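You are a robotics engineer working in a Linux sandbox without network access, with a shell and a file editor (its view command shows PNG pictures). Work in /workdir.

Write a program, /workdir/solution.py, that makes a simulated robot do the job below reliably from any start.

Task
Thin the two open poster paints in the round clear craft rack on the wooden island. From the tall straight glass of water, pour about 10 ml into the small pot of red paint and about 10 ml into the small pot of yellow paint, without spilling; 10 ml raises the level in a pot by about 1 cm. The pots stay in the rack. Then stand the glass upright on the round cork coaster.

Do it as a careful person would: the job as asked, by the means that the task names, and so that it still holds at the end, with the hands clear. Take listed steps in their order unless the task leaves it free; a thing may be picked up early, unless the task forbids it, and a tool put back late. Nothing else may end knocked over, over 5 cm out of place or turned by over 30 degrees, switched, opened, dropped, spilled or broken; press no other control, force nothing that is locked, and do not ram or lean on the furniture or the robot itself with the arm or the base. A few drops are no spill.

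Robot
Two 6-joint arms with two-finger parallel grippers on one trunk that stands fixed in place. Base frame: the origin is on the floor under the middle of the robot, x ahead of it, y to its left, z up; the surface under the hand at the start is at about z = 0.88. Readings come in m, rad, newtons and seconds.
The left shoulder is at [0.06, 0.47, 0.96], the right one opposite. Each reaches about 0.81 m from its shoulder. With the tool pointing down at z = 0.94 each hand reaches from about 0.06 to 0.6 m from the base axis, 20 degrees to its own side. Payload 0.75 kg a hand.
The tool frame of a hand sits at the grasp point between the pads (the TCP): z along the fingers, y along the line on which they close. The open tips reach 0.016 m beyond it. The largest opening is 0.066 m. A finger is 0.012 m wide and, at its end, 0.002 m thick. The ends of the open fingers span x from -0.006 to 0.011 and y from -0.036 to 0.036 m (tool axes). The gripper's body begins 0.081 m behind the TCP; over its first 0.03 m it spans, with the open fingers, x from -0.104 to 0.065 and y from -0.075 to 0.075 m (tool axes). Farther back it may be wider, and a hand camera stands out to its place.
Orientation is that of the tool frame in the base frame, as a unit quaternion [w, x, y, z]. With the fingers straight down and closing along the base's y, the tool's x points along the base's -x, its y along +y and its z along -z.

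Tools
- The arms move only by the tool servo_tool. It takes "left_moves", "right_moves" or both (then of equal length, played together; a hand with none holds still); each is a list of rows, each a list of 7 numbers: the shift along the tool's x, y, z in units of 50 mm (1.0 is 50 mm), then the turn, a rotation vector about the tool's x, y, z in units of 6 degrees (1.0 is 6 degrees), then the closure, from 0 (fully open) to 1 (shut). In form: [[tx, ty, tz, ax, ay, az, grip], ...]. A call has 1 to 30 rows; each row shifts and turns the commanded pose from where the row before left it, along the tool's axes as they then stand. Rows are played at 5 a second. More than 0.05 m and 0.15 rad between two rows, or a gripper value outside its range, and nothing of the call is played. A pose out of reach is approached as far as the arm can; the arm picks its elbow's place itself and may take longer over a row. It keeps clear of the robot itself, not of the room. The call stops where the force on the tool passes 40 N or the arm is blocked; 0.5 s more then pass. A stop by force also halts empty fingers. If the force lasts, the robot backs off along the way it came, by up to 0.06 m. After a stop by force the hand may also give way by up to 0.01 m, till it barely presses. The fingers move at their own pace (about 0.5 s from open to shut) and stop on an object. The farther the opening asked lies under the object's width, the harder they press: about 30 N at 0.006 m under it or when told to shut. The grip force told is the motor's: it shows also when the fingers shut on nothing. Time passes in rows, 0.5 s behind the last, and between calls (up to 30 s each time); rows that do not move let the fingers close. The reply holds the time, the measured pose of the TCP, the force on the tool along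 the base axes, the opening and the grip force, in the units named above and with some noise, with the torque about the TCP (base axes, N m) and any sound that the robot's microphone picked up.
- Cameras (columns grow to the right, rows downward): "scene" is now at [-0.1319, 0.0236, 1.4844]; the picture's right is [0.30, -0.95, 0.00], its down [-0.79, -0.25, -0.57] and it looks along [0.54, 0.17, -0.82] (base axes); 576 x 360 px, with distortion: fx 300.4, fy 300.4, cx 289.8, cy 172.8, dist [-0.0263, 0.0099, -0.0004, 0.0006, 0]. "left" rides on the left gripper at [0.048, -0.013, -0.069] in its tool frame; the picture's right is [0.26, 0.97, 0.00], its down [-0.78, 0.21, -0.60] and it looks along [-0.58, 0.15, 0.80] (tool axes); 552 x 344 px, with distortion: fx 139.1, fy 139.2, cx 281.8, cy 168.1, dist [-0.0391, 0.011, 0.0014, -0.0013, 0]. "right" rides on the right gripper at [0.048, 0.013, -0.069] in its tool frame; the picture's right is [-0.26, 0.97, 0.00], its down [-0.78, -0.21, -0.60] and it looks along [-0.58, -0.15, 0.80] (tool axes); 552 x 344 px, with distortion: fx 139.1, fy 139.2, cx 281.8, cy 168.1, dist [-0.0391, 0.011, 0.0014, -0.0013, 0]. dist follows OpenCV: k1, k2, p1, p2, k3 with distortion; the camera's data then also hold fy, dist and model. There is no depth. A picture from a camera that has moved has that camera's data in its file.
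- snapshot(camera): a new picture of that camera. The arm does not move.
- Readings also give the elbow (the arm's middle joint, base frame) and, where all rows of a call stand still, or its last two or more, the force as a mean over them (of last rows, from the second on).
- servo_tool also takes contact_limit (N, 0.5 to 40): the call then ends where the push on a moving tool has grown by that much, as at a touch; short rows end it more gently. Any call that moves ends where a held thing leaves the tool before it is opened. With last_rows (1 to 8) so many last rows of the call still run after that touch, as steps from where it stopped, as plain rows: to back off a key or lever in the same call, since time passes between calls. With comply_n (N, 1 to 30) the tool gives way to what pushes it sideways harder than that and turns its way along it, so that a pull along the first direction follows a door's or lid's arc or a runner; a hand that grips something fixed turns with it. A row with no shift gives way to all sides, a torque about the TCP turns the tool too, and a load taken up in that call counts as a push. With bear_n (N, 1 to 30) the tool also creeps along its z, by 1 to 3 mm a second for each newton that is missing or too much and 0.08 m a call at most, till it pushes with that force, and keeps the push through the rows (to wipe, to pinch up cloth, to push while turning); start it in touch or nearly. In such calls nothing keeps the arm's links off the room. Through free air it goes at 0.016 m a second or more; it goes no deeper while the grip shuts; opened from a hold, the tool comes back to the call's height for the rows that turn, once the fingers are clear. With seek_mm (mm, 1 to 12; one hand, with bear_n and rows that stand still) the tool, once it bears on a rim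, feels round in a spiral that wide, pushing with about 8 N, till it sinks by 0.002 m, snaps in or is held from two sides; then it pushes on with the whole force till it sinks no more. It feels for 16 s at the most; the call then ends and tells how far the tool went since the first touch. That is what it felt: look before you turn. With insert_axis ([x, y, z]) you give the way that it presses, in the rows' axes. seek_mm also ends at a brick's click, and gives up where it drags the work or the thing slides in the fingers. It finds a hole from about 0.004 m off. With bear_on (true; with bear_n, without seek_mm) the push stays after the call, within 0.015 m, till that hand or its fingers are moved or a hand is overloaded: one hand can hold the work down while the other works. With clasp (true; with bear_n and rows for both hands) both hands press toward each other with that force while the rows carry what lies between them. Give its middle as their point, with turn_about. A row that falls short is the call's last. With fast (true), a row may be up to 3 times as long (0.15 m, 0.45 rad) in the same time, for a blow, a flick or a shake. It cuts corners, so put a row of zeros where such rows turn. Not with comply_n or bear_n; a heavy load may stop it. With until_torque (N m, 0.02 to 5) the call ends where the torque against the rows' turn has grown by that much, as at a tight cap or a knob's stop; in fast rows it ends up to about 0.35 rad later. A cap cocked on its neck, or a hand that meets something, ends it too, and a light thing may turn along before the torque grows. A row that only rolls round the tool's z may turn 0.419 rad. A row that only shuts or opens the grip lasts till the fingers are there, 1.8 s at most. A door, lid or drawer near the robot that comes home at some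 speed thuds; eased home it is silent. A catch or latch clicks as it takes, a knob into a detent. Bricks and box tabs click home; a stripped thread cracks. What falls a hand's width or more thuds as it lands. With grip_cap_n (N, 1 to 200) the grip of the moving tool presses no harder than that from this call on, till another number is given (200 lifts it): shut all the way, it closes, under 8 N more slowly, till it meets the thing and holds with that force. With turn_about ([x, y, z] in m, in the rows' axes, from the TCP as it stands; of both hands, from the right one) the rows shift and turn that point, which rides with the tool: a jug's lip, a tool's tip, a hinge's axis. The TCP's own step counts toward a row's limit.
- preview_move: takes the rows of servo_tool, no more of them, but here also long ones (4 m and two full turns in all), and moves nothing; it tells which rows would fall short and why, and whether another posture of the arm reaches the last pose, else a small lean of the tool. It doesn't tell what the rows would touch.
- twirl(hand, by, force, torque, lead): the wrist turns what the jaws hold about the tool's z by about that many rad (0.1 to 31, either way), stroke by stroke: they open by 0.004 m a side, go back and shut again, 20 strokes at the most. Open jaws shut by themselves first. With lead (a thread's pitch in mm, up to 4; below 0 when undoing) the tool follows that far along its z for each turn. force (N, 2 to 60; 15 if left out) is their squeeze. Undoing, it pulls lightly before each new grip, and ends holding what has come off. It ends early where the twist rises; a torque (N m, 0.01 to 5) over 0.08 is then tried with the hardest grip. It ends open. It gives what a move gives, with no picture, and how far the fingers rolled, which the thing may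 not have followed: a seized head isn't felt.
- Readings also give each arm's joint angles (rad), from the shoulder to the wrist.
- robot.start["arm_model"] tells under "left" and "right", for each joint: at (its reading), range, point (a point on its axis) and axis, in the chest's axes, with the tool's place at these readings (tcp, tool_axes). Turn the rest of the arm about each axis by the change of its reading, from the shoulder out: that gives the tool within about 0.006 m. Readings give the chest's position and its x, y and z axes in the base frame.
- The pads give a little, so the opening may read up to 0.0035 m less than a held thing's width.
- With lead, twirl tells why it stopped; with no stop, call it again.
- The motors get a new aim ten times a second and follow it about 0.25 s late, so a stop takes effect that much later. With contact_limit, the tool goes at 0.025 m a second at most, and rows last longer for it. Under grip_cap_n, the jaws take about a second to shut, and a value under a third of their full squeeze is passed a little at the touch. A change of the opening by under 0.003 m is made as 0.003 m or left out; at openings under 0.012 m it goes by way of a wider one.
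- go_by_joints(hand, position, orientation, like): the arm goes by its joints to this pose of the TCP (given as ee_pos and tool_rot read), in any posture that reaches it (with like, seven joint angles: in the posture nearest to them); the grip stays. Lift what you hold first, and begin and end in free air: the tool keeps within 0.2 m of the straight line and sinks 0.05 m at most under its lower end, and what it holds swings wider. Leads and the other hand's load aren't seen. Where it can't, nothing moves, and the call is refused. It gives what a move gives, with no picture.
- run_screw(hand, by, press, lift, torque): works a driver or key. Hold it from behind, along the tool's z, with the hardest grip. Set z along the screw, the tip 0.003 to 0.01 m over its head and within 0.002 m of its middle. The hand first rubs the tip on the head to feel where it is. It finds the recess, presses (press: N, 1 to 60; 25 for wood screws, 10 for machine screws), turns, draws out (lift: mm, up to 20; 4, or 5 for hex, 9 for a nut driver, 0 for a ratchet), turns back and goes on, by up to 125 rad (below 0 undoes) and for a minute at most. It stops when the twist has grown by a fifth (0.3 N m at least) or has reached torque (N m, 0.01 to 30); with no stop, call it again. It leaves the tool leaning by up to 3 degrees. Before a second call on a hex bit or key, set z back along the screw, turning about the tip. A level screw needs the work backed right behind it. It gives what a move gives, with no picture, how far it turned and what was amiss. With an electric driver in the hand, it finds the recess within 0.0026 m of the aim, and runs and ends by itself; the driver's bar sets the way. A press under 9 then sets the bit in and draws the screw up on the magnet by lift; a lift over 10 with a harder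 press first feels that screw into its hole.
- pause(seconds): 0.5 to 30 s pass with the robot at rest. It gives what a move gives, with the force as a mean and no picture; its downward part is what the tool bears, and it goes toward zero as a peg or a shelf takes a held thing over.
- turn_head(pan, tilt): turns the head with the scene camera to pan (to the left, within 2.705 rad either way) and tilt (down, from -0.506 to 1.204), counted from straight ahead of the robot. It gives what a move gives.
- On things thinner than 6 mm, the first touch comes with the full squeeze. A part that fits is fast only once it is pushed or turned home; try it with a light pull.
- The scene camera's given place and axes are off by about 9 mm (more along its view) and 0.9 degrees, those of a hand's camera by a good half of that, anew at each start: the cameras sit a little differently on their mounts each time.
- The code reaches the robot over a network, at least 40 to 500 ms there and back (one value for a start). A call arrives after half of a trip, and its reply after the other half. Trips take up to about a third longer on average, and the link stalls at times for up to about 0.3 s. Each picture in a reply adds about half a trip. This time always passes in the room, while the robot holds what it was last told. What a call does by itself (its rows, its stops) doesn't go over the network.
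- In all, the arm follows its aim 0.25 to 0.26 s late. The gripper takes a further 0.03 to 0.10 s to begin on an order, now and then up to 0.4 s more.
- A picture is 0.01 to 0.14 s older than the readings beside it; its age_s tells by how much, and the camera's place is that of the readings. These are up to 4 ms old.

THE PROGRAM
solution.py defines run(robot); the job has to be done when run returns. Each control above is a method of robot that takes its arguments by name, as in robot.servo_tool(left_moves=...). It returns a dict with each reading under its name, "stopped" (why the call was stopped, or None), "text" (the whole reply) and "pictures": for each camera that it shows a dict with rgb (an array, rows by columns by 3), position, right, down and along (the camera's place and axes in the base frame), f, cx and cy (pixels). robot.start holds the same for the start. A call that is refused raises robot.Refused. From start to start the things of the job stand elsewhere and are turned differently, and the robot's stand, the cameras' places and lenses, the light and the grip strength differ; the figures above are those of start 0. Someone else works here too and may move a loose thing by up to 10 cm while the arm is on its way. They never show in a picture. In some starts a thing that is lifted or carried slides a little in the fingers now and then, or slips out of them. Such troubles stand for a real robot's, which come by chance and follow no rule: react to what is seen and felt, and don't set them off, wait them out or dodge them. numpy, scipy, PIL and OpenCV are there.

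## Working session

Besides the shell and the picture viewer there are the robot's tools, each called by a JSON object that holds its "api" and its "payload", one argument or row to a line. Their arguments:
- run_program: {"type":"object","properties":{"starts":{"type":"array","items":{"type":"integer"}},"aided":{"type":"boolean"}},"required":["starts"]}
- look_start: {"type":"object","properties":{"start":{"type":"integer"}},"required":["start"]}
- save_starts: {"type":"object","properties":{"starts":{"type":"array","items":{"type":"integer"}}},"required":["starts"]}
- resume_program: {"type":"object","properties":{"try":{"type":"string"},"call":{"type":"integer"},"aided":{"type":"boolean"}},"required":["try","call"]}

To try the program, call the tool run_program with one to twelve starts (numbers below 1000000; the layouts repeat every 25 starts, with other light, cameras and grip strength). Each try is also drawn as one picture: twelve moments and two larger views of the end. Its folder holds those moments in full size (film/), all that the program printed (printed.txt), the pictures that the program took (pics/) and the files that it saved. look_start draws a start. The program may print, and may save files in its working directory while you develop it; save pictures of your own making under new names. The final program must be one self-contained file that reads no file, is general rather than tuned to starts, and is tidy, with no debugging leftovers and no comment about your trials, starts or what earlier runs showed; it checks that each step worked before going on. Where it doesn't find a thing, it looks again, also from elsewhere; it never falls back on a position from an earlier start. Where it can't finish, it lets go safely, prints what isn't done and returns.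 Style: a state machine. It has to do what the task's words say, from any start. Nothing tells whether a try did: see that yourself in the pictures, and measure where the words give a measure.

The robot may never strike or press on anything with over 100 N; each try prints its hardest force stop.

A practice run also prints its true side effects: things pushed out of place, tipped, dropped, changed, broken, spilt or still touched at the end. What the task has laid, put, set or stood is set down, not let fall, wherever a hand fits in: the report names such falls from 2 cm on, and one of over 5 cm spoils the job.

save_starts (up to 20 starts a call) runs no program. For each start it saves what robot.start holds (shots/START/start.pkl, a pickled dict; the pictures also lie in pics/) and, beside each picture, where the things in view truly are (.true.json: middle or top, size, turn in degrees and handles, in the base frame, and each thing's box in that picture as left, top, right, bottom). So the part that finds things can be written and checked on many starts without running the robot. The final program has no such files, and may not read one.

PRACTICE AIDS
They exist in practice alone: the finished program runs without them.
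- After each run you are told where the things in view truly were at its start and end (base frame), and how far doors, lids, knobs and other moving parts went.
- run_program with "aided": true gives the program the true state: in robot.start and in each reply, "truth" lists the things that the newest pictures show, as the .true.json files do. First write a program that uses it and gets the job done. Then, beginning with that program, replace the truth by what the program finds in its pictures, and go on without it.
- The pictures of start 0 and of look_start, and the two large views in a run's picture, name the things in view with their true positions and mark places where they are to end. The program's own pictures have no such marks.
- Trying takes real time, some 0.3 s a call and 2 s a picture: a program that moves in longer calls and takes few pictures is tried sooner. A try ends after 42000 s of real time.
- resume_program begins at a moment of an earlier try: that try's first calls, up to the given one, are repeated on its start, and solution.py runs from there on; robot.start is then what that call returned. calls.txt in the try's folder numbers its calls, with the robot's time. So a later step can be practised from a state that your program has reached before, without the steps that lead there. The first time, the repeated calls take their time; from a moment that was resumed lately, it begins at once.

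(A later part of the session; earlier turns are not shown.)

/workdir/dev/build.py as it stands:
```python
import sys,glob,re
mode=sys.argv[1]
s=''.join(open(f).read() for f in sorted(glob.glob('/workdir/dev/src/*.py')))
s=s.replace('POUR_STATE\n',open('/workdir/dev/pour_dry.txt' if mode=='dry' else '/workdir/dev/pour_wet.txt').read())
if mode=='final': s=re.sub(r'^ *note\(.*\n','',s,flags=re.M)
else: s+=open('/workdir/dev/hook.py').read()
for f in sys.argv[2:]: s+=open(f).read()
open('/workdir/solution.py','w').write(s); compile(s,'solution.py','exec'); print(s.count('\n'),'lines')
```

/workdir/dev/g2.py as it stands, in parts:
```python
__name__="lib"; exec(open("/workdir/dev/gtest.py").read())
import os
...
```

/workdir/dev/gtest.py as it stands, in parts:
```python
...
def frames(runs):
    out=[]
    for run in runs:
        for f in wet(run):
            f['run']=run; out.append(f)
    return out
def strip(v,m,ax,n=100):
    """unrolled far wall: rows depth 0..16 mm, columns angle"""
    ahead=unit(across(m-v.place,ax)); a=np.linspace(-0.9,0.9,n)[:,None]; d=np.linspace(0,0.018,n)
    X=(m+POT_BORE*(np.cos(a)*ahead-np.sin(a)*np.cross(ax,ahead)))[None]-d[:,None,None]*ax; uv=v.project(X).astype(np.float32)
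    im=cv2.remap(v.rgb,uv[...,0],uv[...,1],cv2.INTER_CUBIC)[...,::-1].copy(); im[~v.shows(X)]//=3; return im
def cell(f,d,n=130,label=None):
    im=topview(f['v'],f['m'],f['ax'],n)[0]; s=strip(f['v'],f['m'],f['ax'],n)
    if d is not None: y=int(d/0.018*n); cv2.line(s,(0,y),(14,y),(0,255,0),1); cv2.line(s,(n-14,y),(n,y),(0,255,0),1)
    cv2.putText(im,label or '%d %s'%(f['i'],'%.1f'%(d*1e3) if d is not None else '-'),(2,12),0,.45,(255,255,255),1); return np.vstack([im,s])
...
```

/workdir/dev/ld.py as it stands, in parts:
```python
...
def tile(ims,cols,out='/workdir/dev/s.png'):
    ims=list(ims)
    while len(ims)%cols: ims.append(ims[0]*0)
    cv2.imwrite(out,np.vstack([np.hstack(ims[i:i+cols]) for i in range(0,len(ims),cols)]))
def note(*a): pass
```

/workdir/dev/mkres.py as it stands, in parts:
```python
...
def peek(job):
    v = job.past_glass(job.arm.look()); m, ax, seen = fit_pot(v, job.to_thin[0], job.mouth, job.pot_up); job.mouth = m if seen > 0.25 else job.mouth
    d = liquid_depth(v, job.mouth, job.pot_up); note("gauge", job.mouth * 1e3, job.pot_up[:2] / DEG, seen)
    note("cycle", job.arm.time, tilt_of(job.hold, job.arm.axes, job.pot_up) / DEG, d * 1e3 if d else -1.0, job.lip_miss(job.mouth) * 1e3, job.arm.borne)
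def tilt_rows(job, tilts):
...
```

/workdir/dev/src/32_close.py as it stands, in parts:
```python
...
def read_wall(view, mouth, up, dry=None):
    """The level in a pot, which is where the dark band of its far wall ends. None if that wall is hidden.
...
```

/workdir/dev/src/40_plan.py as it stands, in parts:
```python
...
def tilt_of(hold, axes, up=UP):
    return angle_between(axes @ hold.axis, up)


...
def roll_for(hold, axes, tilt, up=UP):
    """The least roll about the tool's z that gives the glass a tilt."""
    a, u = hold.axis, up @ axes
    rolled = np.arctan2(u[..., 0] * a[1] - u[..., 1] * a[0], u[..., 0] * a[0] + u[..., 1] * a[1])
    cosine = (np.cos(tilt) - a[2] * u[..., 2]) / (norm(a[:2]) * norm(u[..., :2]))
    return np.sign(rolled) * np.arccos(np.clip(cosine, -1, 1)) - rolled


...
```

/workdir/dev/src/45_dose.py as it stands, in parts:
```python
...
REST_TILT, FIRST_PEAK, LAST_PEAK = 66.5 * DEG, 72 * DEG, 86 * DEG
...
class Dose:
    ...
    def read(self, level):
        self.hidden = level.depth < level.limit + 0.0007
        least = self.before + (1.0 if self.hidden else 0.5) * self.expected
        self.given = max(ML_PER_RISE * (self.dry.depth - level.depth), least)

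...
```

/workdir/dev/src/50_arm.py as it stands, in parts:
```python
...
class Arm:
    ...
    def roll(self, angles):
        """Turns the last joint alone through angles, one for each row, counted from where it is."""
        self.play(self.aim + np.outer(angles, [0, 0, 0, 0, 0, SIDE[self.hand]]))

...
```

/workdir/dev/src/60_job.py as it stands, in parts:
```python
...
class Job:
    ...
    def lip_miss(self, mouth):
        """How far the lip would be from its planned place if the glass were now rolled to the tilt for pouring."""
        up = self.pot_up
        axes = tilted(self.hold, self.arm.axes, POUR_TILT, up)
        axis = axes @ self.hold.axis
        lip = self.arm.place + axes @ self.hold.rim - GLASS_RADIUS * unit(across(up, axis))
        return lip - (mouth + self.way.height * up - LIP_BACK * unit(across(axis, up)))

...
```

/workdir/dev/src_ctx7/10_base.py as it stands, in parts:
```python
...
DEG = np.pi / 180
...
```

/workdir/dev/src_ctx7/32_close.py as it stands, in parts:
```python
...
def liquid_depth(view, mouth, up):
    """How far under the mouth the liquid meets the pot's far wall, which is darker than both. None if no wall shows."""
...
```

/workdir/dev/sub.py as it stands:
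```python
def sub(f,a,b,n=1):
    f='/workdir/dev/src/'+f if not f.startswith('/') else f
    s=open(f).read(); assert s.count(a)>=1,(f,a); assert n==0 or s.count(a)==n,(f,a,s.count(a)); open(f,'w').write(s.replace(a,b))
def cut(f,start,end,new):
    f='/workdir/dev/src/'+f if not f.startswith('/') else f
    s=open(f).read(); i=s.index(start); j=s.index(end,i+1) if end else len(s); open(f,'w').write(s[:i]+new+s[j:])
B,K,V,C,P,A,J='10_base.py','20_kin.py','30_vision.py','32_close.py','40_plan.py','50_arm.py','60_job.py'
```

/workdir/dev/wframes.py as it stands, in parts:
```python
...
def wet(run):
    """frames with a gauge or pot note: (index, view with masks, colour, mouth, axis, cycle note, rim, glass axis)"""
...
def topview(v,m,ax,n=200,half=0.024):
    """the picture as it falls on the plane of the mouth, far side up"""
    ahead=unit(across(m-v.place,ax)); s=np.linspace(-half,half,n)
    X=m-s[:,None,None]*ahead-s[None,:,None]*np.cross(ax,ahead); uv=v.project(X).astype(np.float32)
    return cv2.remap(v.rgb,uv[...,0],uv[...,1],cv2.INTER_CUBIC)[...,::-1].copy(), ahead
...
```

{"api": "run_program", "payload": {
  "starts": [4,7,8,12,24,1],
  "aided": true
}}

```text
start 4: the program ran to its end; ended at 363 s after 177 calls; force stops 0; side effects: none; picture: runs/022_start4/film.png
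truly, at the start (base frame, m): tall glass middle [0.283, -0.252, 0.955], turned -48.0 degrees; poster paint pot middle [0.378, -0.017, 0.92], turned -90.0 degrees; poster paint pot middle [0.393, -0.155, 0.92], turned -90.0 degrees; coaster middle [0.536, -0.334, 0.883], turned -131.0 degrees; art brush middle [0.465, -0.192, 0.967], turned -90.0 degrees; wooden craft stick middle [0.443, -0.148, 0.983], turned -90.0 degrees; wooden craft stick middle [0.454, -0.149, 0.983], turned -90.0 degrees; wooden craft stick middle [0.465, -0.15, 0.984], turned -90.0 degrees; wooden craft stick middle [0.476, -0.15, 0.984], turned -90.0 degrees; paint pot lid middle [0.369, -0.112, 0.951], turned -90.0 degrees; paint pot lid middle [0.41, -0.095, 0.951], turned -90.0 degrees; glue cap middle [0.5, -0.094, 1.023], turned -90.0 degrees; poster paint pot middle [0.369, -0.112, 0.92], turned -90.0 degrees; paint pot lid middle [0.362, -0.065, 0.951], turned -90.0 degrees; glue cap middle [0.47, -0.055, 1.029], turned -90.0 degrees; green pencil middle [0.51, -0.132, 0.971], turned -90.0 degrees
truly, at the end (base frame, m): tall glass middle [0.538, -0.338, 0.961], turned -148.0 degrees; poster paint pot middle [0.378, -0.017, 0.92], turned -90.0 degrees; poster paint pot middle [0.393, -0.155, 0.92], turned -90.0 degrees; coaster middle [0.536, -0.334, 0.883], turned -131.0 degrees; art brush middle [0.465, -0.192, 0.967], turned -90.0 degrees; paint pot lid middle [0.35, 0.26, 0.886], turned -90.0 degrees; wooden craft stick middle [0.443, -0.148, 0.982], turned -90.0 degrees; wooden craft stick middle [0.454, -0.149, 0.983], turned -90.0 degrees; wooden craft stick middle [0.465, -0.15, 0.984], turned -90.0 degrees; wooden craft stick middle [0.476, -0.15, 0.984], turned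 -90.0 degrees; paint pot lid middle [0.35, 0.2, 0.886], turned -90.0 degrees
truly, parts that move: craft turntable turns from 0 (shut) to 360 (open) degrees: -0 at the start, -0 to -0 on the way, -0 at the end
The red paint has got about 9.1 ml.
take: the right arm was stopped: stopped in row 10 (right hand): the held thing left the tool; the commanded pose is now the measured one
recover: the glass is not in the fingers
take: the glass may have been moved
The yellow paint has got about 9.3 ml.
Both paints are thinned and the glass is on the coaster.

start 7: the program ran to its end; ended at 471 s after 225 calls; force stops 0; side effects: none; picture: runs/022_start7/film.png
truly, at the start (base frame, m): tall glass middle [0.475, -0.211, 0.955], turned -56.0 degrees; poster paint pot middle [0.378, 0.08, 0.92], turned -90.0 degrees; poster paint pot middle [0.393, -0.058, 0.92], turned -90.0 degrees; coaster middle [0.594, -0.267, 0.883], turned 170.0 degrees; paint pot lid middle [0.35, 0.41, 0.886], turned -90.0 degrees; art brush middle [0.465, -0.095, 0.967], turned -90.0 degrees; paint pot lid middle [0.35, 0.35, 0.886], turned -90.0 degrees; wooden craft stick middle [0.443, -0.051, 0.983], turned -90.0 degrees; wooden craft stick middle [0.454, -0.052, 0.983], turned -90.0 degrees; wooden craft stick middle [0.465, -0.053, 0.984], turned -90.0 degrees; wooden craft stick middle [0.476, -0.053, 0.984], turned -90.0 degrees; paint pot lid middle [0.369, -0.015, 0.951], turned -90.0 degrees; paint pot lid middle [0.41, 0.002, 0.951], turned -90.0 degrees; poster paint pot middle [0.369, -0.015, 0.92], turned -90.0 degrees; green pencil middle [0.51, -0.035, 0.971], turned -90.0 degrees; glue cap middle [0.5, 0.003, 1.023], turned -90.0 degrees
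truly, at the end (base frame, m): tall glass middle [0.589, -0.268, 0.961], turned -141.0 degrees; poster paint pot middle [0.378, 0.08, 0.92], turned -90.0 degrees; poster paint pot middle [0.393, -0.058, 0.92], turned -90.0 degrees; coaster middle [0.594, -0.267, 0.883], turned 170.0 degrees; paint pot lid middle [0.35, 0.41, 0.886], turned -90.0 degrees; paint pot lid middle [0.35, 0.35, 0.886], turned -90.0 degrees; glue cap middle [0.464, 0.11, 1.029], turned -90.0 degrees
truly, parts that move: craft turntable turns from 0 (shut) to 360 (open) degrees: -0 at the start, -0 to -0 on the way, 0 at the end
The red paint has got about 8.1 ml.
take: the glass may have been moved
take: the right arm was stopped: stopped in row 9 (right hand): the held thing left the tool; the commanded pose is now the measured one
recover: the glass is not in the fingers
The yellow paint has got about 9.1 ml.
Both paints are thinned and the glass is on the coaster.

start 8: the program ran to its end; ended at 392 s after 184 calls; force stops 0; side effects: none; picture: runs/022_start8/film.png
truly, at the start (base frame, m): tall glass middle [0.365, -0.331, 0.955], turned -114.0 degrees; poster paint pot middle [0.328, -0.031, 0.92], turned -90.0 degrees; poster paint pot middle [0.343, -0.169, 0.92], turned -90.0 degrees; coaster middle [0.518, -0.376, 0.883], turned -148.0 degrees; paint pot lid middle [0.3, 0.31, 0.886], turned -90.0 degrees; art brush middle [0.415, -0.206, 0.967], turned -90.0 degrees; paint pot lid middle [0.3, 0.25, 0.886], turned -90.0 degrees; wooden craft stick middle [0.393, -0.162, 0.983], turned -90.0 degrees; wooden craft stick middle [0.404, -0.163, 0.983], turned -90.0 degrees; wooden craft stick middle [0.415, -0.164, 0.984], turned -90.0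 degrees; wooden craft stick middle [0.426, -0.164, 0.984], turned -90.0 degrees; green pencil middle [0.46, -0.146, 0.971], turned -90.0 degrees; green pencil middle [0.474, -0.151, 0.968], turned -90.0 degrees; paint pot lid middle [0.319, -0.126, 0.951], turned -90.0 degrees; glue cap middle [0.45, -0.108, 1.023], turned -90.0 degrees; paint pot lid middle [0.36, -0.109, 0.951], turned -90.0 degrees
truly, at the end (base frame, m): tall glass middle [0.52, -0.371, 0.961], turned -65.0 degrees; poster paint pot middle [0.328, -0.031, 0.92], turned -90.0 degrees; poster paint pot middle [0.343, -0.169, 0.92], turned -90.0 degrees; coaster middle [0.518, -0.376, 0.883], turned -148.0 degrees; art brush middle [0.415, -0.206, 0.967], turned -90.0 degrees; paint pot lid middle [0.3, 0.31, 0.886], turned -90.0 degrees; wooden craft stick middle [0.404, -0.163, 0.983], turned -90.0 degrees; wooden craft stick middle [0.393, -0.162, 0.982], turned -90.0 degrees; wooden craft stick middle [0.415, -0.163, 0.984], turned -90.0 degrees; wooden craft stick middle [0.426, -0.164, 0.984], turned -90.0 degrees; paint pot lid middle [0.3, 0.25, 0.886], turned -90.0 degrees; glue cap middle [0.45, -0.108, 1.023], turned -90.0 degrees; green pencil middle [0.46, -0.146, 0.971], turned -90.0 degrees; green pencil middle [0.474, -0.151, 0.968], turned -90.0 degrees
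truly, parts that move: craft turntable turns from 0 (shut) to 360 (open) degrees: -0 at the start, -0 to -0 on the way, -0 at the end
The red paint has got about 10.0 ml.
The yellow paint has got about 9.2 ml.
set_on_coaster: the glass does not stand on the coaster's middle
take: the glass may have been moved
Both paints are thinned and the glass is on the coaster.

start 12: the program ran to its end; ended at 199 s after 108 calls; force stops 0; side effects: none; picture: runs/022_start12/film.png
truly, at the start (base frame, m): tall glass middle [0.297, -0.317, 0.955], turned -170.0 degrees; poster paint pot middle [0.328, -0.001, 0.92], turned -90.0 degrees; poster paint pot middle [0.343, -0.139, 0.92], turned -90.0 degrees; coaster middle [0.462, -0.392, 0.883], turned -79.0 degrees; paint pot lid middle [0.3, 0.31, 0.886], turned -90.0 degrees; art brush middle [0.415, -0.176, 0.967], turned -90.0 degrees; wooden craft stick middle [0.393, -0.132, 0.983], turned -90.0 degrees; wooden craft stick middle [0.404, -0.133, 0.983], turned -90.0 degrees; wooden craft stick middle [0.415, -0.134, 0.984], turned -90.0 degrees; wooden craft stick middle [0.426, -0.134, 0.984], turned -90.0 degrees; paint pot lid middle [0.3, 0.25, 0.886], turned -90.0 degrees; paint pot lid middle [0.319, -0.096, 0.951], turned -90.0 degrees; glue cap middle [0.45, -0.078, 1.023], turned -90.0 degrees; paint pot lid middle [0.36, -0.079, 0.951], turned -90.0 degrees; poster paint pot middle [0.319, -0.096, 0.92], turned -90.0 degrees; green pencil middle [0.46, -0.116, 0.971], turned -90.0 degrees
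truly, at the end (base frame, m): tall glass middle [0.463, -0.394, 0.961], turned -93.0 degrees; poster paint pot middle [0.328, -0.001, 0.92], turned -90.0 degrees; poster paint pot middle [0.343, -0.139, 0.92], turned -90.0 degrees; coaster middle [0.462, -0.392, 0.883], turned -79.0 degrees; paint pot lid middle [0.3, 0.31, 0.886], turned -90.0 degrees; art brush middle [0.415, -0.176, 0.967], turned -90.0 degrees; paint pot lid middle [0.3, 0.25, 0.886], turned -90.0 degrees; wooden craft stick middle [0.404, -0.133, 0.983], turned -90.0 degrees; wooden craft stick middle [0.393, -0.132, 0.982], turned -90.0 degrees; wooden craft stick middle [0.415, -0.133, 0.984], turned -90.0 degrees; wooden craft stick middle [0.426, -0.134, 0.984], turned -90.0 degrees
truly, parts that move: craft turntable turns from 0 (shut) to 360 (open) degrees: -0 at the start, -0 to -0 on the way, -0 at the end
The red paint has got about 8.6 ml.
The yellow paint has got about 9.7 ml.
Both paints are thinned and the glass is on the coaster.

start 24: the program ran to its end; ended at 275 s after 152 calls; force stops 0; side effects: none; picture: runs/022_start24/film.png
truly, at the start (base frame, m): tall glass middle [0.441, -0.027, 0.955], turned 92.0 degrees; poster paint pot middle [0.486, 0.269, 0.92], turned -82.0 degrees; poster paint pot middle [0.474, 0.12, 0.92], turned -90.0 degrees; coaster middle [0.469, -0.15, 0.883], turned 43.0 degrees; paint pot lid middle [0.45, 0.163, 0.951], turned -90.0 degrees; paint pot lid middle [0.443, 0.21, 0.951], turned -90.0 degrees; poster paint pot middle [0.45, 0.163, 0.92], turned -90.0 degrees; poster paint pot middle [0.443, 0.21, 0.92], turned -90.0 degrees; paint pot lid middle [0.491, 0.18, 0.951], turned -90.0 degrees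; wooden craft stick middle [0.524, 0.127, 0.983], turned -90.0 degrees; wooden craft stick middle [0.535, 0.126, 0.983], turned -90.0 degrees; glue cap middle [0.551, 0.22, 1.029], turned -90.0 degrees; poster paint pot middle [0.491, 0.18, 0.92], turned -90.0 degrees; wooden craft stick middle [0.546, 0.125, 0.984], turned -90.0 degrees; art brush middle [0.546, 0.083, 0.967], turned -90.0 degrees; wooden craft stick middle [0.557, 0.125, 0.984], turned -90.0 degrees
truly, at the end (base frame, m): tall glass middle [0.471, -0.145, 0.961], turned 99.0 degrees; poster paint pot middle [0.486, 0.269, 0.92], turned -82.0 degrees; poster paint pot middle [0.474, 0.12, 0.92], turned -90.0 degrees; coaster middle [0.469, -0.15, 0.883], turned 43.0 degrees; glue cap middle [0.545, 0.288, 1.029], turned -90.0 degrees; paint pot lid middle [0.35, 0.46, 0.886], turned -90.0 degrees; paint pot lid middle [0.35, 0.4, 0.886], turned -90.0 degrees; glue cap middle [0.551, 0.22, 1.029], turned -90.0 degrees; craft glue bottle middle [0.545, 0.288, 0.954], turned -90.0 degrees; paint pot lid middle [0.443, 0.21, 0.951], turned -90.0 degrees; poster paint pot middle [0.443, 0.21, 0.92], turned -90.0 degrees; glue cap middle [0.581, 0.181, 1.023], turned -90.0 degrees; paint pot lid middle [0.491, 0.18, 0.951], turned -90.0 degrees; tacky glue bottle middle [0.551, 0.22, 0.956], turned -90.0 degrees; paint pot lid middle [0.45, 0.163, 0.951], turned -90.0 degrees
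truly, parts that move: craft turntable turns from 0 (shut) to 360 (open) degrees: -0 at the start, -0 to -0 on the way, -0 at the end
The red paint has got about 8.3 ml.
The yellow paint has got about 10.8 ml.
Both paints are thinned and the glass is on the coaster.

start 1: the program ran to its end; ended at 506 s after 273 calls; force stops 0; side effects: none; picture: runs/022_start1/film.png
truly, at the start (base frame, m): tall glass middle [0.435, -0.085, 0.955], turned 63.0 degrees; poster paint pot middle [0.328, 0.208, 0.92], turned -90.0 degrees; poster paint pot middle [0.343, 0.07, 0.92], turned -90.0 degrees; coaster middle [0.617, -0.213, 0.883], turned -10.0 degrees; paint pot lid middle [0.312, 0.16, 0.951], turned -90.0 degrees; paint pot lid middle [0.319, 0.113, 0.951], turned -90.0 degrees; glue cap middle [0.42, 0.17, 1.029], turned -90.0 degrees; paint pot lid middle [0.361, 0.13, 0.951], turned -90.0 degrees; wooden craft stick middle [0.393, 0.077, 0.983], turned -90.0 degrees; glue cap middle [0.414, 0.238, 1.029], turned -90.0 degrees; wooden craft stick middle [0.404, 0.076, 0.983], turned -90.0 degrees; glue cap middle [0.45, 0.131, 1.023], turned -90.0 degrees; wooden craft stick middle [0.415, 0.075, 0.984], turned -90.0 degrees; poster paint pot middle [0.312, 0.16, 0.92], turned -90.0 degrees; poster paint pot middle [0.319, 0.113, 0.92], turned -90.0 degrees; wooden craft stick middle [0.426, 0.075, 0.984], turned -90.0 degrees
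truly, at the end (base frame, m): tall glass middle [0.618, -0.218, 0.961], turned 59.0 degrees; poster paint pot middle [0.328, 0.208, 0.92], turned -90.0 degrees; poster paint pot middle [0.343, 0.07, 0.92], turned -90.0 degrees; coaster middle [0.617, -0.213, 0.883], turned -10.0 degrees; glue cap middle [0.414, 0.238, 1.029], turned -90.0 degrees; paint pot lid middle [0.4, 0.41, 0.886], turned -90.0 degrees; paint pot lid middle [0.4, 0.35, 0.886], turned -90.0 degrees; glue cap middle [0.42, 0.17, 1.029], turned -90.0 degrees; craft glue bottle middle [0.414, 0.238, 0.954], turned -90.0 degrees; glue cap middle [0.45, 0.131, 1.023], turned -90.0 degrees; tacky glue bottle middle [0.42, 0.17, 0.956], turned -90.0 degrees; paint pot lid middle [0.312, 0.16, 0.951], turned -90.0 degrees
truly, parts that move: craft turntable turns from 0 (shut) to 360 (open) degrees: -0 at the start, -0 to -0 on the way, -0 at the end
take: the glass may have been moved
The red paint has got about 8.2 ml.
The yellow paint has got about 8.8 ml.
Both paints are thinned and the glass is on the coaster.
```

```bash
cd /workdir; cat > dev/cyc.py <<'E'
import sys,glob,re
for f in sorted(glob.glob('/workdir/runs/%s*/say.txt'%sys.argv[1])):
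    col=None; out=''; way=None; seen=0; first=True
    for l in open(f):
        w=l.replace('[',' ').replace(']',' ').split()
        if len(w)<4: continue
        if w[3]=='way': way=w[4:7]
        if w[3]=='gauge': seen=float(w[-1])
        if w[3]=='play': hand=w[4][0]
        if w[3]=='TROUBLE': out+=' !'+' '.join(w[4:])[:38]+'!'
        if w[3]=='cycle':
            if w[4]!=col: col=w[4]; out+='\n  %s%s h%d lim%.1f:'%(hand,col[0],float(way[2])*1e3+.1,float(w[7]))
            out+=' %.1f>%.1f'%(float(w[5]),float(w[6]))+('(%.1f)'%float(w[9]) if float(w[9])>0.7 else '')
            if len(sys.argv)>2: out+='[%.0f %.0f %.0f s%.1f]'%(*map(float,w[12:15]),seen)
        last=w
    print(f.split('/')[-2],'real %s'%last[1],out)
E
python dev/cyc.py 022 m
```

```text
022_start1 real 2174  !the glass may have been moved!
  lr h15 lim3.0: 70.5>10.4[-0 -0 1 s0.5] 72.0>10.3[-0 -0 2 s0.5] 73.5>10.3[0 0 2 s0.5] 75.0>9.6(0.7)[0 0 2 s0.4] 76.5>6.6(3.9)[0 -0 2 s0.3] 76.3>4.5(6.0)[0 0 2 s0.4] 76.7>2.9(8.2)[-0 -1 1 s0.4]
  ry h15 lim2.4: 70.5>11.1[-0 -0 1 s0.7] 72.0>11.0[-0 -1 1 s0.6] 73.5>11.1[-0 -1 1 s0.6] 75.0>10.1(1.0)[-1 -1 1 s0.7] 76.2>9.2(1.9)[-1 -1 0 s0.6] 77.5>6.0(5.2)[-0 -2 1 s0.7] 77.1>4.4(6.8)[0 -1 1 s0.5] 77.9>3.1(8.8)[-1 -1 1 s0.5]
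022_start12 real 1609 
  rr h18 lim2.6: 70.5>8.5[1 1 1 s0.6] 72.0>7.9[1 1 1 s0.5] 73.5>7.5(1.0)[1 1 2 s0.6] 75.0>4.7(3.8)[1 1 3 s0.4] 75.0>5.0(5.1)[2 1 2 s0.4] 76.0>3.3(6.8)[0 1 3 s0.4] 76.4>2.7(8.6)[1 1 3 s0.3]
  ry h15 lim2.5: 70.5>12.0[1 -0 1 s0.7] 72.0>12.3[1 -0 1 s0.7] 73.5>12.4[1 -0 2 s0.7] 75.0>10.4(1.6)[1 0 2 s0.6] 75.8>7.8(4.3)[1 0 2 s0.6] 75.9>7.7(5.5)[1 0 2 s0.5] 77.0>2.5(9.7)[1 -0 2 s0.6]
022_start24 real 1542 
  lr h24 lim2.6: 70.5>10.7[0 -1 -0 s0.7] 72.0>10.6[0 -1 -0 s0.6] 73.5>10.7[1 -0 0 s0.7] 75.0>10.2[1 -0 0 s0.6] 76.5>8.8(1.9)[1 -0 0 s0.5] 77.4>7.1(3.6)[1 0 1 s0.5] 78.2>2.6(8.3)[1 -0 1 s0.5]
  ly h18 lim2.9: 70.5>10.2[0 1 -1 s0.7] 72.0>10.3[0 1 -0 s0.7] 73.5>10.1[0 1 0 s0.7] 75.0>10.1[-0 1 0 s0.7] 76.5>10.2[1 1 1 s0.7] 78.0>9.2(1.1)[1 1 1 s0.6] 79.2>8.3(2.0)[1 2 0 s0.6] 80.5>6.5(3.8)[0 2 0 s0.5] 81.1>3.0(7.3)[0 2 1 s0.3] 81.5>3.0(10.8)[0 2 2 s0.4]
022_start4 real 1844 
  rr h18 lim2.9: 70.5>11.3[-0 -0 -2 s0.6] 72.0>11.1[0 -0 -0 s0.6] 73.5>11.0[-0 -0 -1 s0.6] 75.0>9.8(1.5)[-1 -0 -1 s0.6] 76.1>8.9(2.4)[-0 -0 -0 s0.5] 77.4>9.1(3.1)[-1 0 -0 s0.5] 78.6>5.1(6.3)[-0 0 -0 s0.5] 78.3>2.9(9.1)[-9 0 2 s0.5] !the right arm was stopped: stopped in ! !the glass is not in the fingers! !the glass may have been moved!
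  ry h18 lim3.0: 70.5>11.6[1 -0 0 s0.6] 72.0>11.4[1 -0 0 s0.5] 73.5>11.7[1 -0 1 s0.6] 75.0>11.6[0 -0 0 s0.5] 76.5>12.2[1 -0 1 s0.6] 78.0>9.8(1.9)[1 -0 1 s0.5] 78.8>9.3(2.8)[0 -1 1 s0.5] 80.1>5.0(6.7)[1 -0 1 s0.5] 79.4>5.6(8.3)[1 -0 0 s0.4] 80.2>4.8(9.3)[-0 -1 3 s0.2]
022_start7 real 2185 
  lr h18 lim2.5: 70.5>10.5[0 -0 -1 s0.6] 72.0>10.4[1 -1 -0 s0.6] 73.5>9.5(1.0)[0 -1 -0 s0.6] 74.7>7.6(2.9)[1 -0 1 s0.5] 75.4>2.5(8.1)[1 -0 1 s0.5] !the glass may have been moved! !the right arm was stopped: stopped in ! !the glass is not in the fingers!
  ry h15 lim2.9: 70.5>11.8[-1 0 1 s0.7] 72.0>11.6[-2 -5 2 s0.7] 73.5>12.1[1 1 -3 s0.6] 75.0>10.0(1.8)[1 1 -3 s0.5] 75.8>10.0(2.8)[0 1 -3 s0.5] 77.1>9.6(3.5)[0 0 -2 s0.6] 78.3>7.3(4.5)[1 0 -1 s0.6] 79.5>2.8(9.1)[0 -0 -1 s0.6]
022_start8 real 1932 
  rr h18 lim2.6: 70.5>9.9[-1 0 -2 s0.5] 72.0>9.8[-1 0 -2 s0.4] 73.5>10.0[-1 -0 -1 s0.4] 75.0>9.9[-1 0 -1 s0.4] 76.5>8.0(2.0)[-1 -0 -1 s0.4] 77.1>5.3(4.7)[-1 0 -1 s0.4] 77.1>2.7(7.4)[-1 0 -1 s0.4] 77.5>2.7(10.0)[-1 -0 0 s0.4]
  ry h15 lim2.7: 70.5>11.8[-1 0 1 s0.5] 72.0>12.1[-1 1 1 s0.5] 73.5>11.8[-1 1 1 s0.5] 75.0>10.7(1.1)[-1 0 1 s0.5] 76.1>11.4(2.0)[-1 1 1 s0.4] 77.4>8.5(3.4)[-1 1 1 s0.4] 78.3>5.7(6.3)[-1 2 1 s0.3] 78.3>2.7(9.2)[-1 2 1 s0.3] !the glass does not stand on the coaste! !the glass may have been moved!
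```

```bash
cd /workdir; cat > dev/pots.py <<'E'
# pots RUNPREFIX : first, last-but-two.. last gauge frames for each pot
__name__="lib"; exec(open("/workdir/dev/gtest.py").read())
n=int(sys.argv[2]) if len(sys.argv)>2 else 190; k=int(sys.argv[3]) if len(sys.argv)>3 else 3; ims=[]
for r in sorted(glob.glob('/workdir/runs/%s*/log.pkl'%sys.argv[1])):
    run=r.split('/')[-2]; F=[f for f in wet(run) if f['kind']=='gauge' and f['cy']]
    for c in('red','yellow'):
        G=[f for f in F if f['cy'][1]==c]
        for f in (G[:1]+(G[:1]*k+G)[-k:] if G else [None]*(k+1)):
            if f is None: ims.append(np.zeros((n,n,3),np.uint8)); continue
            im=topview(f['v'],f['m'],f['ax'],n,0.032)[0]; cv2.putText(im,'%s %.1f %.1f'%(run[9:],f['cy'][3],f['cy'][6]),(2,14),0,.5,(255,255,255),2); cv2.putText(im,'%s %.1f %.1f'%(run[9:],f['cy'][3],f['cy'][6]),(2,14),0,.5,(0,0,0),1); ims.append(im)
tile(ims,2*k+2)
E
python dev/pots.py 022 200 3
```

```text
(no output)
```

View /workdir/dev/s.png

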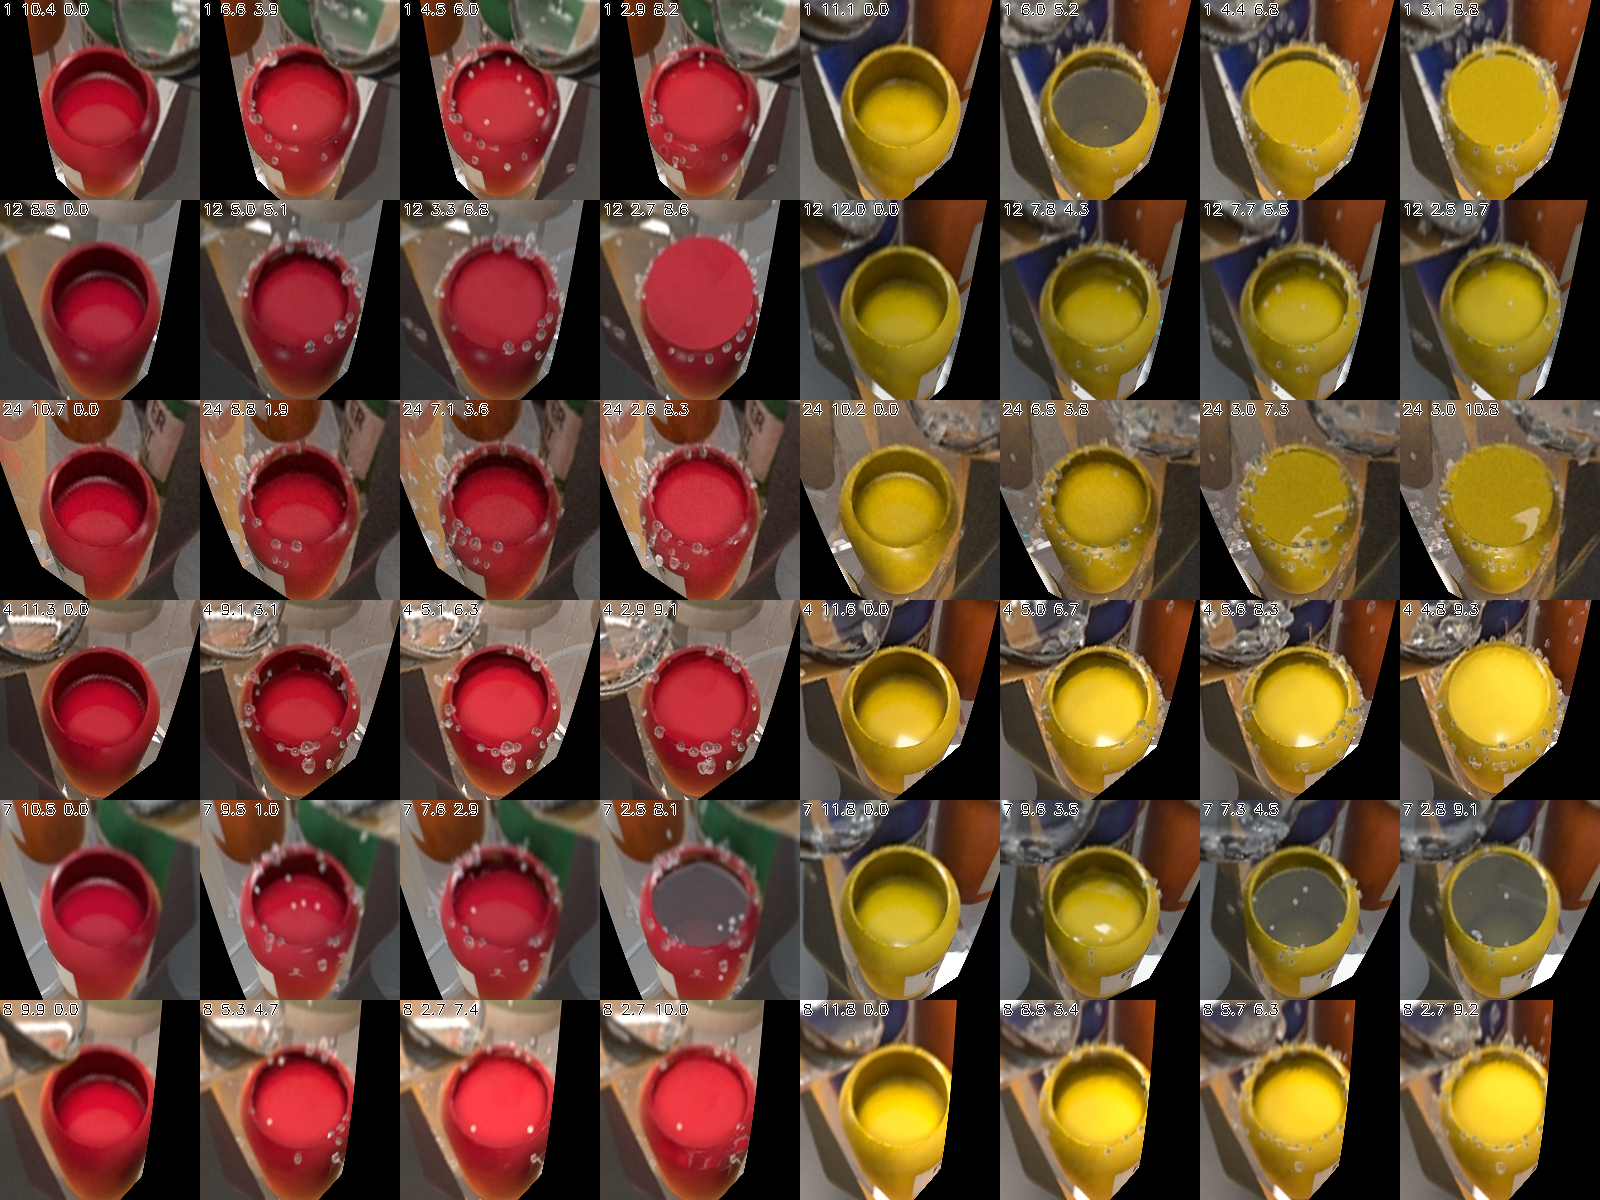

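```bash
cd /workdir; grep -n -E "STATE read_level" runs/022_start12/say.txt | sed -n 8p; python - <<'E'
exec(open('/workdir/dev/sub.py').read())
f='/workdir/dev/mkres.py'
sub(f,'''    d = liquid_depth(v, job.mouth, job.pot_up);''','''    d = read_wall(v, job.mouth, job.pot_up);''')
sub(f,'''note("cycle", job.arm.time, tilt_of(job.hold, job.arm.axes, job.pot_up) / DEG, d * 1e3 if d else -1.0, job.lip_miss(job.mouth) * 1e3, job.arm.borne)''','''note("cycle", job.to_thin[0], job.arm.time, d.depth * 1e3 if d else -1.0, d.limit * 1e3 if d else -1.0, 0.0, job.arm.time, 0.0, tilt_of(job.hold, job.arm.axes, job.pot_up) / DEG, job.lip_miss(job.mouth) * 1e3)''')
E
cat > dev/b3.py <<'E'
def body(job, arm):
    peek(job)
    for peak in (75.0, 75.8, 75.9, 77.0, 77.4):
        p = peak * DEG
        arm.roll(roll_for(job.hold, arm.axes, np.r_[np.arange(p, REST_TILT, -2.1 * DEG)[::-1], np.arange(p, REST_TILT, -6 * DEG), REST_TILT], job.pot_up)); note("peak", peak); peek(job)
        for s in (0.5, 1.0, 2.0):
            arm.read(job.robot.pause(seconds=s)); peek(job)
E
N=$(grep -E "STATE read_level" runs/022_start12/say.txt | sed -n 8p | sed 's/.*#\([0-9]*\) .*/\1/'); python dev/mkres.py 022_start12 $N dev/b3.py; grep -E "^ *[0-9.]+ +[0-9]+ #($((N-1))|$((N-3))|$N) " runs/022_start12/say.txt | cut -c1-120; sed -n '60,72p' runs/022_start12/calls.txt | cut -c1-100
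```

```text
144: 129.2  920 #244 STATE read_level
1624 lines
resume at call 70
 127.9  906 #241 play right 1 [ 0.525  0.08   2.302 -1.44  -1.079 -1.251] [ -0.413  11.008  -2.924 -15.712   7.312  -8.3
 129.2  920 #243 play right 3 [ 0.525  0.08   2.302 -1.438 -1.079 -1.18 ] [ -0.413  11.008  -2.924 -13.712   7.312 -15.5
 129.2  920 #244 STATE read_level
60 114.5 s snapshot
61 119.0 s servo_tool
62 119.2 s snapshot
63 121.9 s servo_tool
64 122.1 s snapshot
65 124.1 s servo_tool
66 124.3 s snapshot
67 126.2 s servo_tool
68 126.4 s snapshot
69 127.9 s servo_tool
70 129.2 s servo_tool
71 129.3 s snapshot
72 131.4 s servo_tool
```

{"api": "resume_program", "payload": {
  "try": "022_start12",
  "call": 70,
  "aided": true
}}

```text
start 12: the program ran to its end; ended at 176 s after 41 calls; force stops 0; side effects: highball tipped; highball is still touched; picture: runs/023_start12/film.png
truly, at the start (base frame, m): tall glass middle [0.297, -0.317, 0.955], turned -170.0 degrees; poster paint pot middle [0.328, -0.001, 0.92], turned -90.0 degrees; poster paint pot middle [0.343, -0.139, 0.92], turned -90.0 degrees; coaster middle [0.462, -0.392, 0.883], turned -79.0 degrees; paint pot lid middle [0.3, 0.31, 0.886], turned -90.0 degrees; art brush middle [0.415, -0.176, 0.967], turned -90.0 degrees; wooden craft stick middle [0.393, -0.132, 0.983], turned -90.0 degrees; wooden craft stick middle [0.404, -0.133, 0.983], turned -90.0 degrees; wooden craft stick middle [0.415, -0.134, 0.984], turned -90.0 degrees; wooden craft stick middle [0.426, -0.134, 0.984], turned -90.0 degrees; paint pot lid middle [0.3, 0.25, 0.886], turned -90.0 degrees; paint pot lid middle [0.319, -0.096, 0.951], turned -90.0 degrees; glue cap middle [0.45, -0.078, 1.023],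 turned -90.0 degrees; paint pot lid middle [0.36, -0.079, 0.951], turned -90.0 degrees; poster paint pot middle [0.319, -0.096, 0.92], turned -90.0 degrees; green pencil middle [0.46, -0.116, 0.971], turned -90.0 degrees
truly, at the end (base frame, m): tall glass middle [0.26, -0.134, 0.969], turned -73.0 degrees; poster paint pot middle [0.328, -0.001, 0.92], turned -90.0 degrees; poster paint pot middle [0.343, -0.139, 0.92], turned -90.0 degrees; coaster middle [0.462, -0.392, 0.883], turned -79.0 degrees; paint pot lid middle [0.319, -0.096, 0.951], turned -90.0 degrees; poster paint pot middle [0.319, -0.096, 0.92], turned -90.0 degrees; paint pot lid middle [0.312, -0.049, 0.951], turned -90.0 degrees; paint pot lid middle [0.36, -0.079, 0.951], turned -90.0 degrees; wooden craft stick middle [0.393, -0.132, 0.982], turned -90.0 degrees; poster paint pot middle [0.312, -0.049, 0.92], turned -90.0 degrees; poster paint pot middle [0.36, -0.079, 0.92], turned -90.0 degrees; wooden craft stick middle [0.404, -0.133, 0.983], turned -90.0 degrees; wooden craft stick middle [0.415, -0.133, 0.984], turned -90.0 degrees; art brush middle [0.415, -0.176, 0.967], turned -90.0 degrees; wooden craft stick middle [0.426, -0.134, 0.984], turned -90.0 degrees; tacky glue bottle middle [0.42, -0.039, 0.956], turned -90.0 degrees
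truly, parts that move: craft turntable turns from 0 (shut) to 360 (open) degrees: -0 at the start, -0 to -0 on the way, -0 at the end
```

```bash
cd /workdir; grep -E "cycle|peak" runs/023_start12/say.txt | awk '{print $1,$4,$5,$7}' | tr '\n' ';'; cat > dev/gsheet.py <<'E'
__name__="lib"; exec(open("/workdir/dev/gtest.py").read())
F=[f for f in frames(sys.argv[1].split(',')) if f['kind']=='gauge' and f['cy'] and f['cy'][1] in sys.argv[2]]
tile([cell(f,f['cy'][3]*1e-3,int(sys.argv[4]),'%d %.1f'%(f['i'],f['cy'][3])) for f in F[int(sys.argv[5]) if len(sys.argv)>5 else 0:]],int(sys.argv[3]))
E
python dev/gsheet.py 023_start12 yellow 8 190 1
```

```text
0.0 cycle yellow 12.036;131.9 peak 75.0 ;131.9 cycle yellow 10.151;133.4 cycle yellow 10.057;135.3 cycle yellow 10.264;138.3 cycle yellow 10.27;141.0 peak 75.8 ;141.0 cycle yellow 10.397;142.5 cycle yellow 10.101;144.5 cycle yellow 10.108;147.7 cycle yellow 10.215;150.3 peak 75.9 ;150.3 cycle yellow 9.773;151.8 cycle yellow 9.594;153.8 cycle yellow 9.702;156.8 cycle yellow 9.723;159.6 peak 77.0 ;159.6 cycle yellow 7.559;161.1 cycle yellow 7.553;163.0 cycle yellow 7.827;166.0 cycle yellow 8.116;168.9 peak 77.4 ;168.9 cycle yellow 6.689;170.4 cycle yellow 6.012;172.4 cycle yellow 6.51;175.4 cycle yellow 6.801;
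```

View /workdir/dev/s.png

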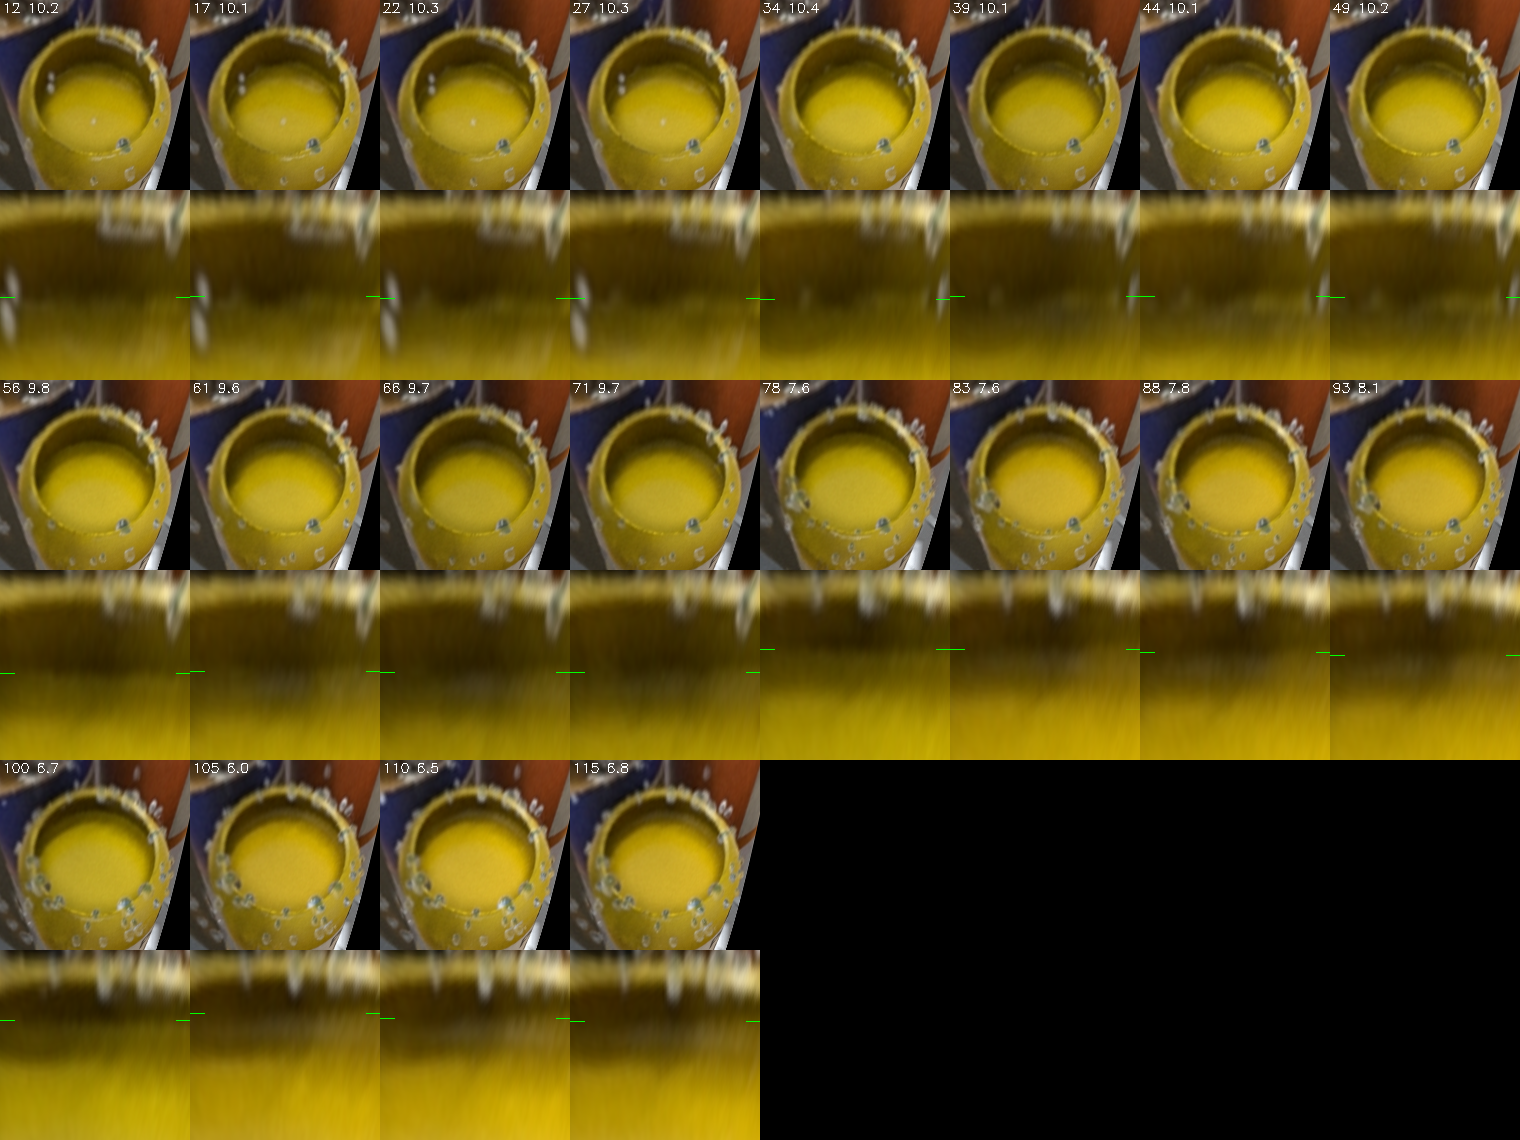

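```bash
cd /workdir; cat > dev/last.py <<'E'
__name__="lib"; exec(open("/workdir/dev/gtest.py").read())
k=int(sys.argv[2]); n=int(sys.argv[3]); ims=[]
for r in sorted(glob.glob('/workdir/runs/%s*/log.pkl'%sys.argv[1])):
    run=r.split('/')[-2]; F=[f for f in wet(run) if f['kind']=='gauge' and f['cy']]
    for c in('red','yellow'):
        G=[f for f in F if f['cy'][1]==c]
        for f in (G[:1]+(G[:1]*k+G)[-k:] if G else [None]*(k+1)):
            if f is None: ims.append(np.zeros((n,n,3),np.uint8)); continue
            s=strip(f['v'],f['m'],f['ax'],n); y=int(f['cy'][3]/18*n); cv2.line(s,(0,y),(14,y),(0,255,0),1); cv2.line(s,(n-14,y),(n,y),(0,255,0),1)
            for d in (5,10): cv2.line(s,(0,int(d/18*n)),(6,int(d/18*n)),(255,255,255),1)
            cv2.putText(s,'%s %.1f'%(run[9:],f['cy'][3]),(2,n-4),0,.5,(255,255,255),1); ims.append(s)
tile(ims,2*k+2)
E
python dev/last.py 022 4 160
```

```text
(no output)
```

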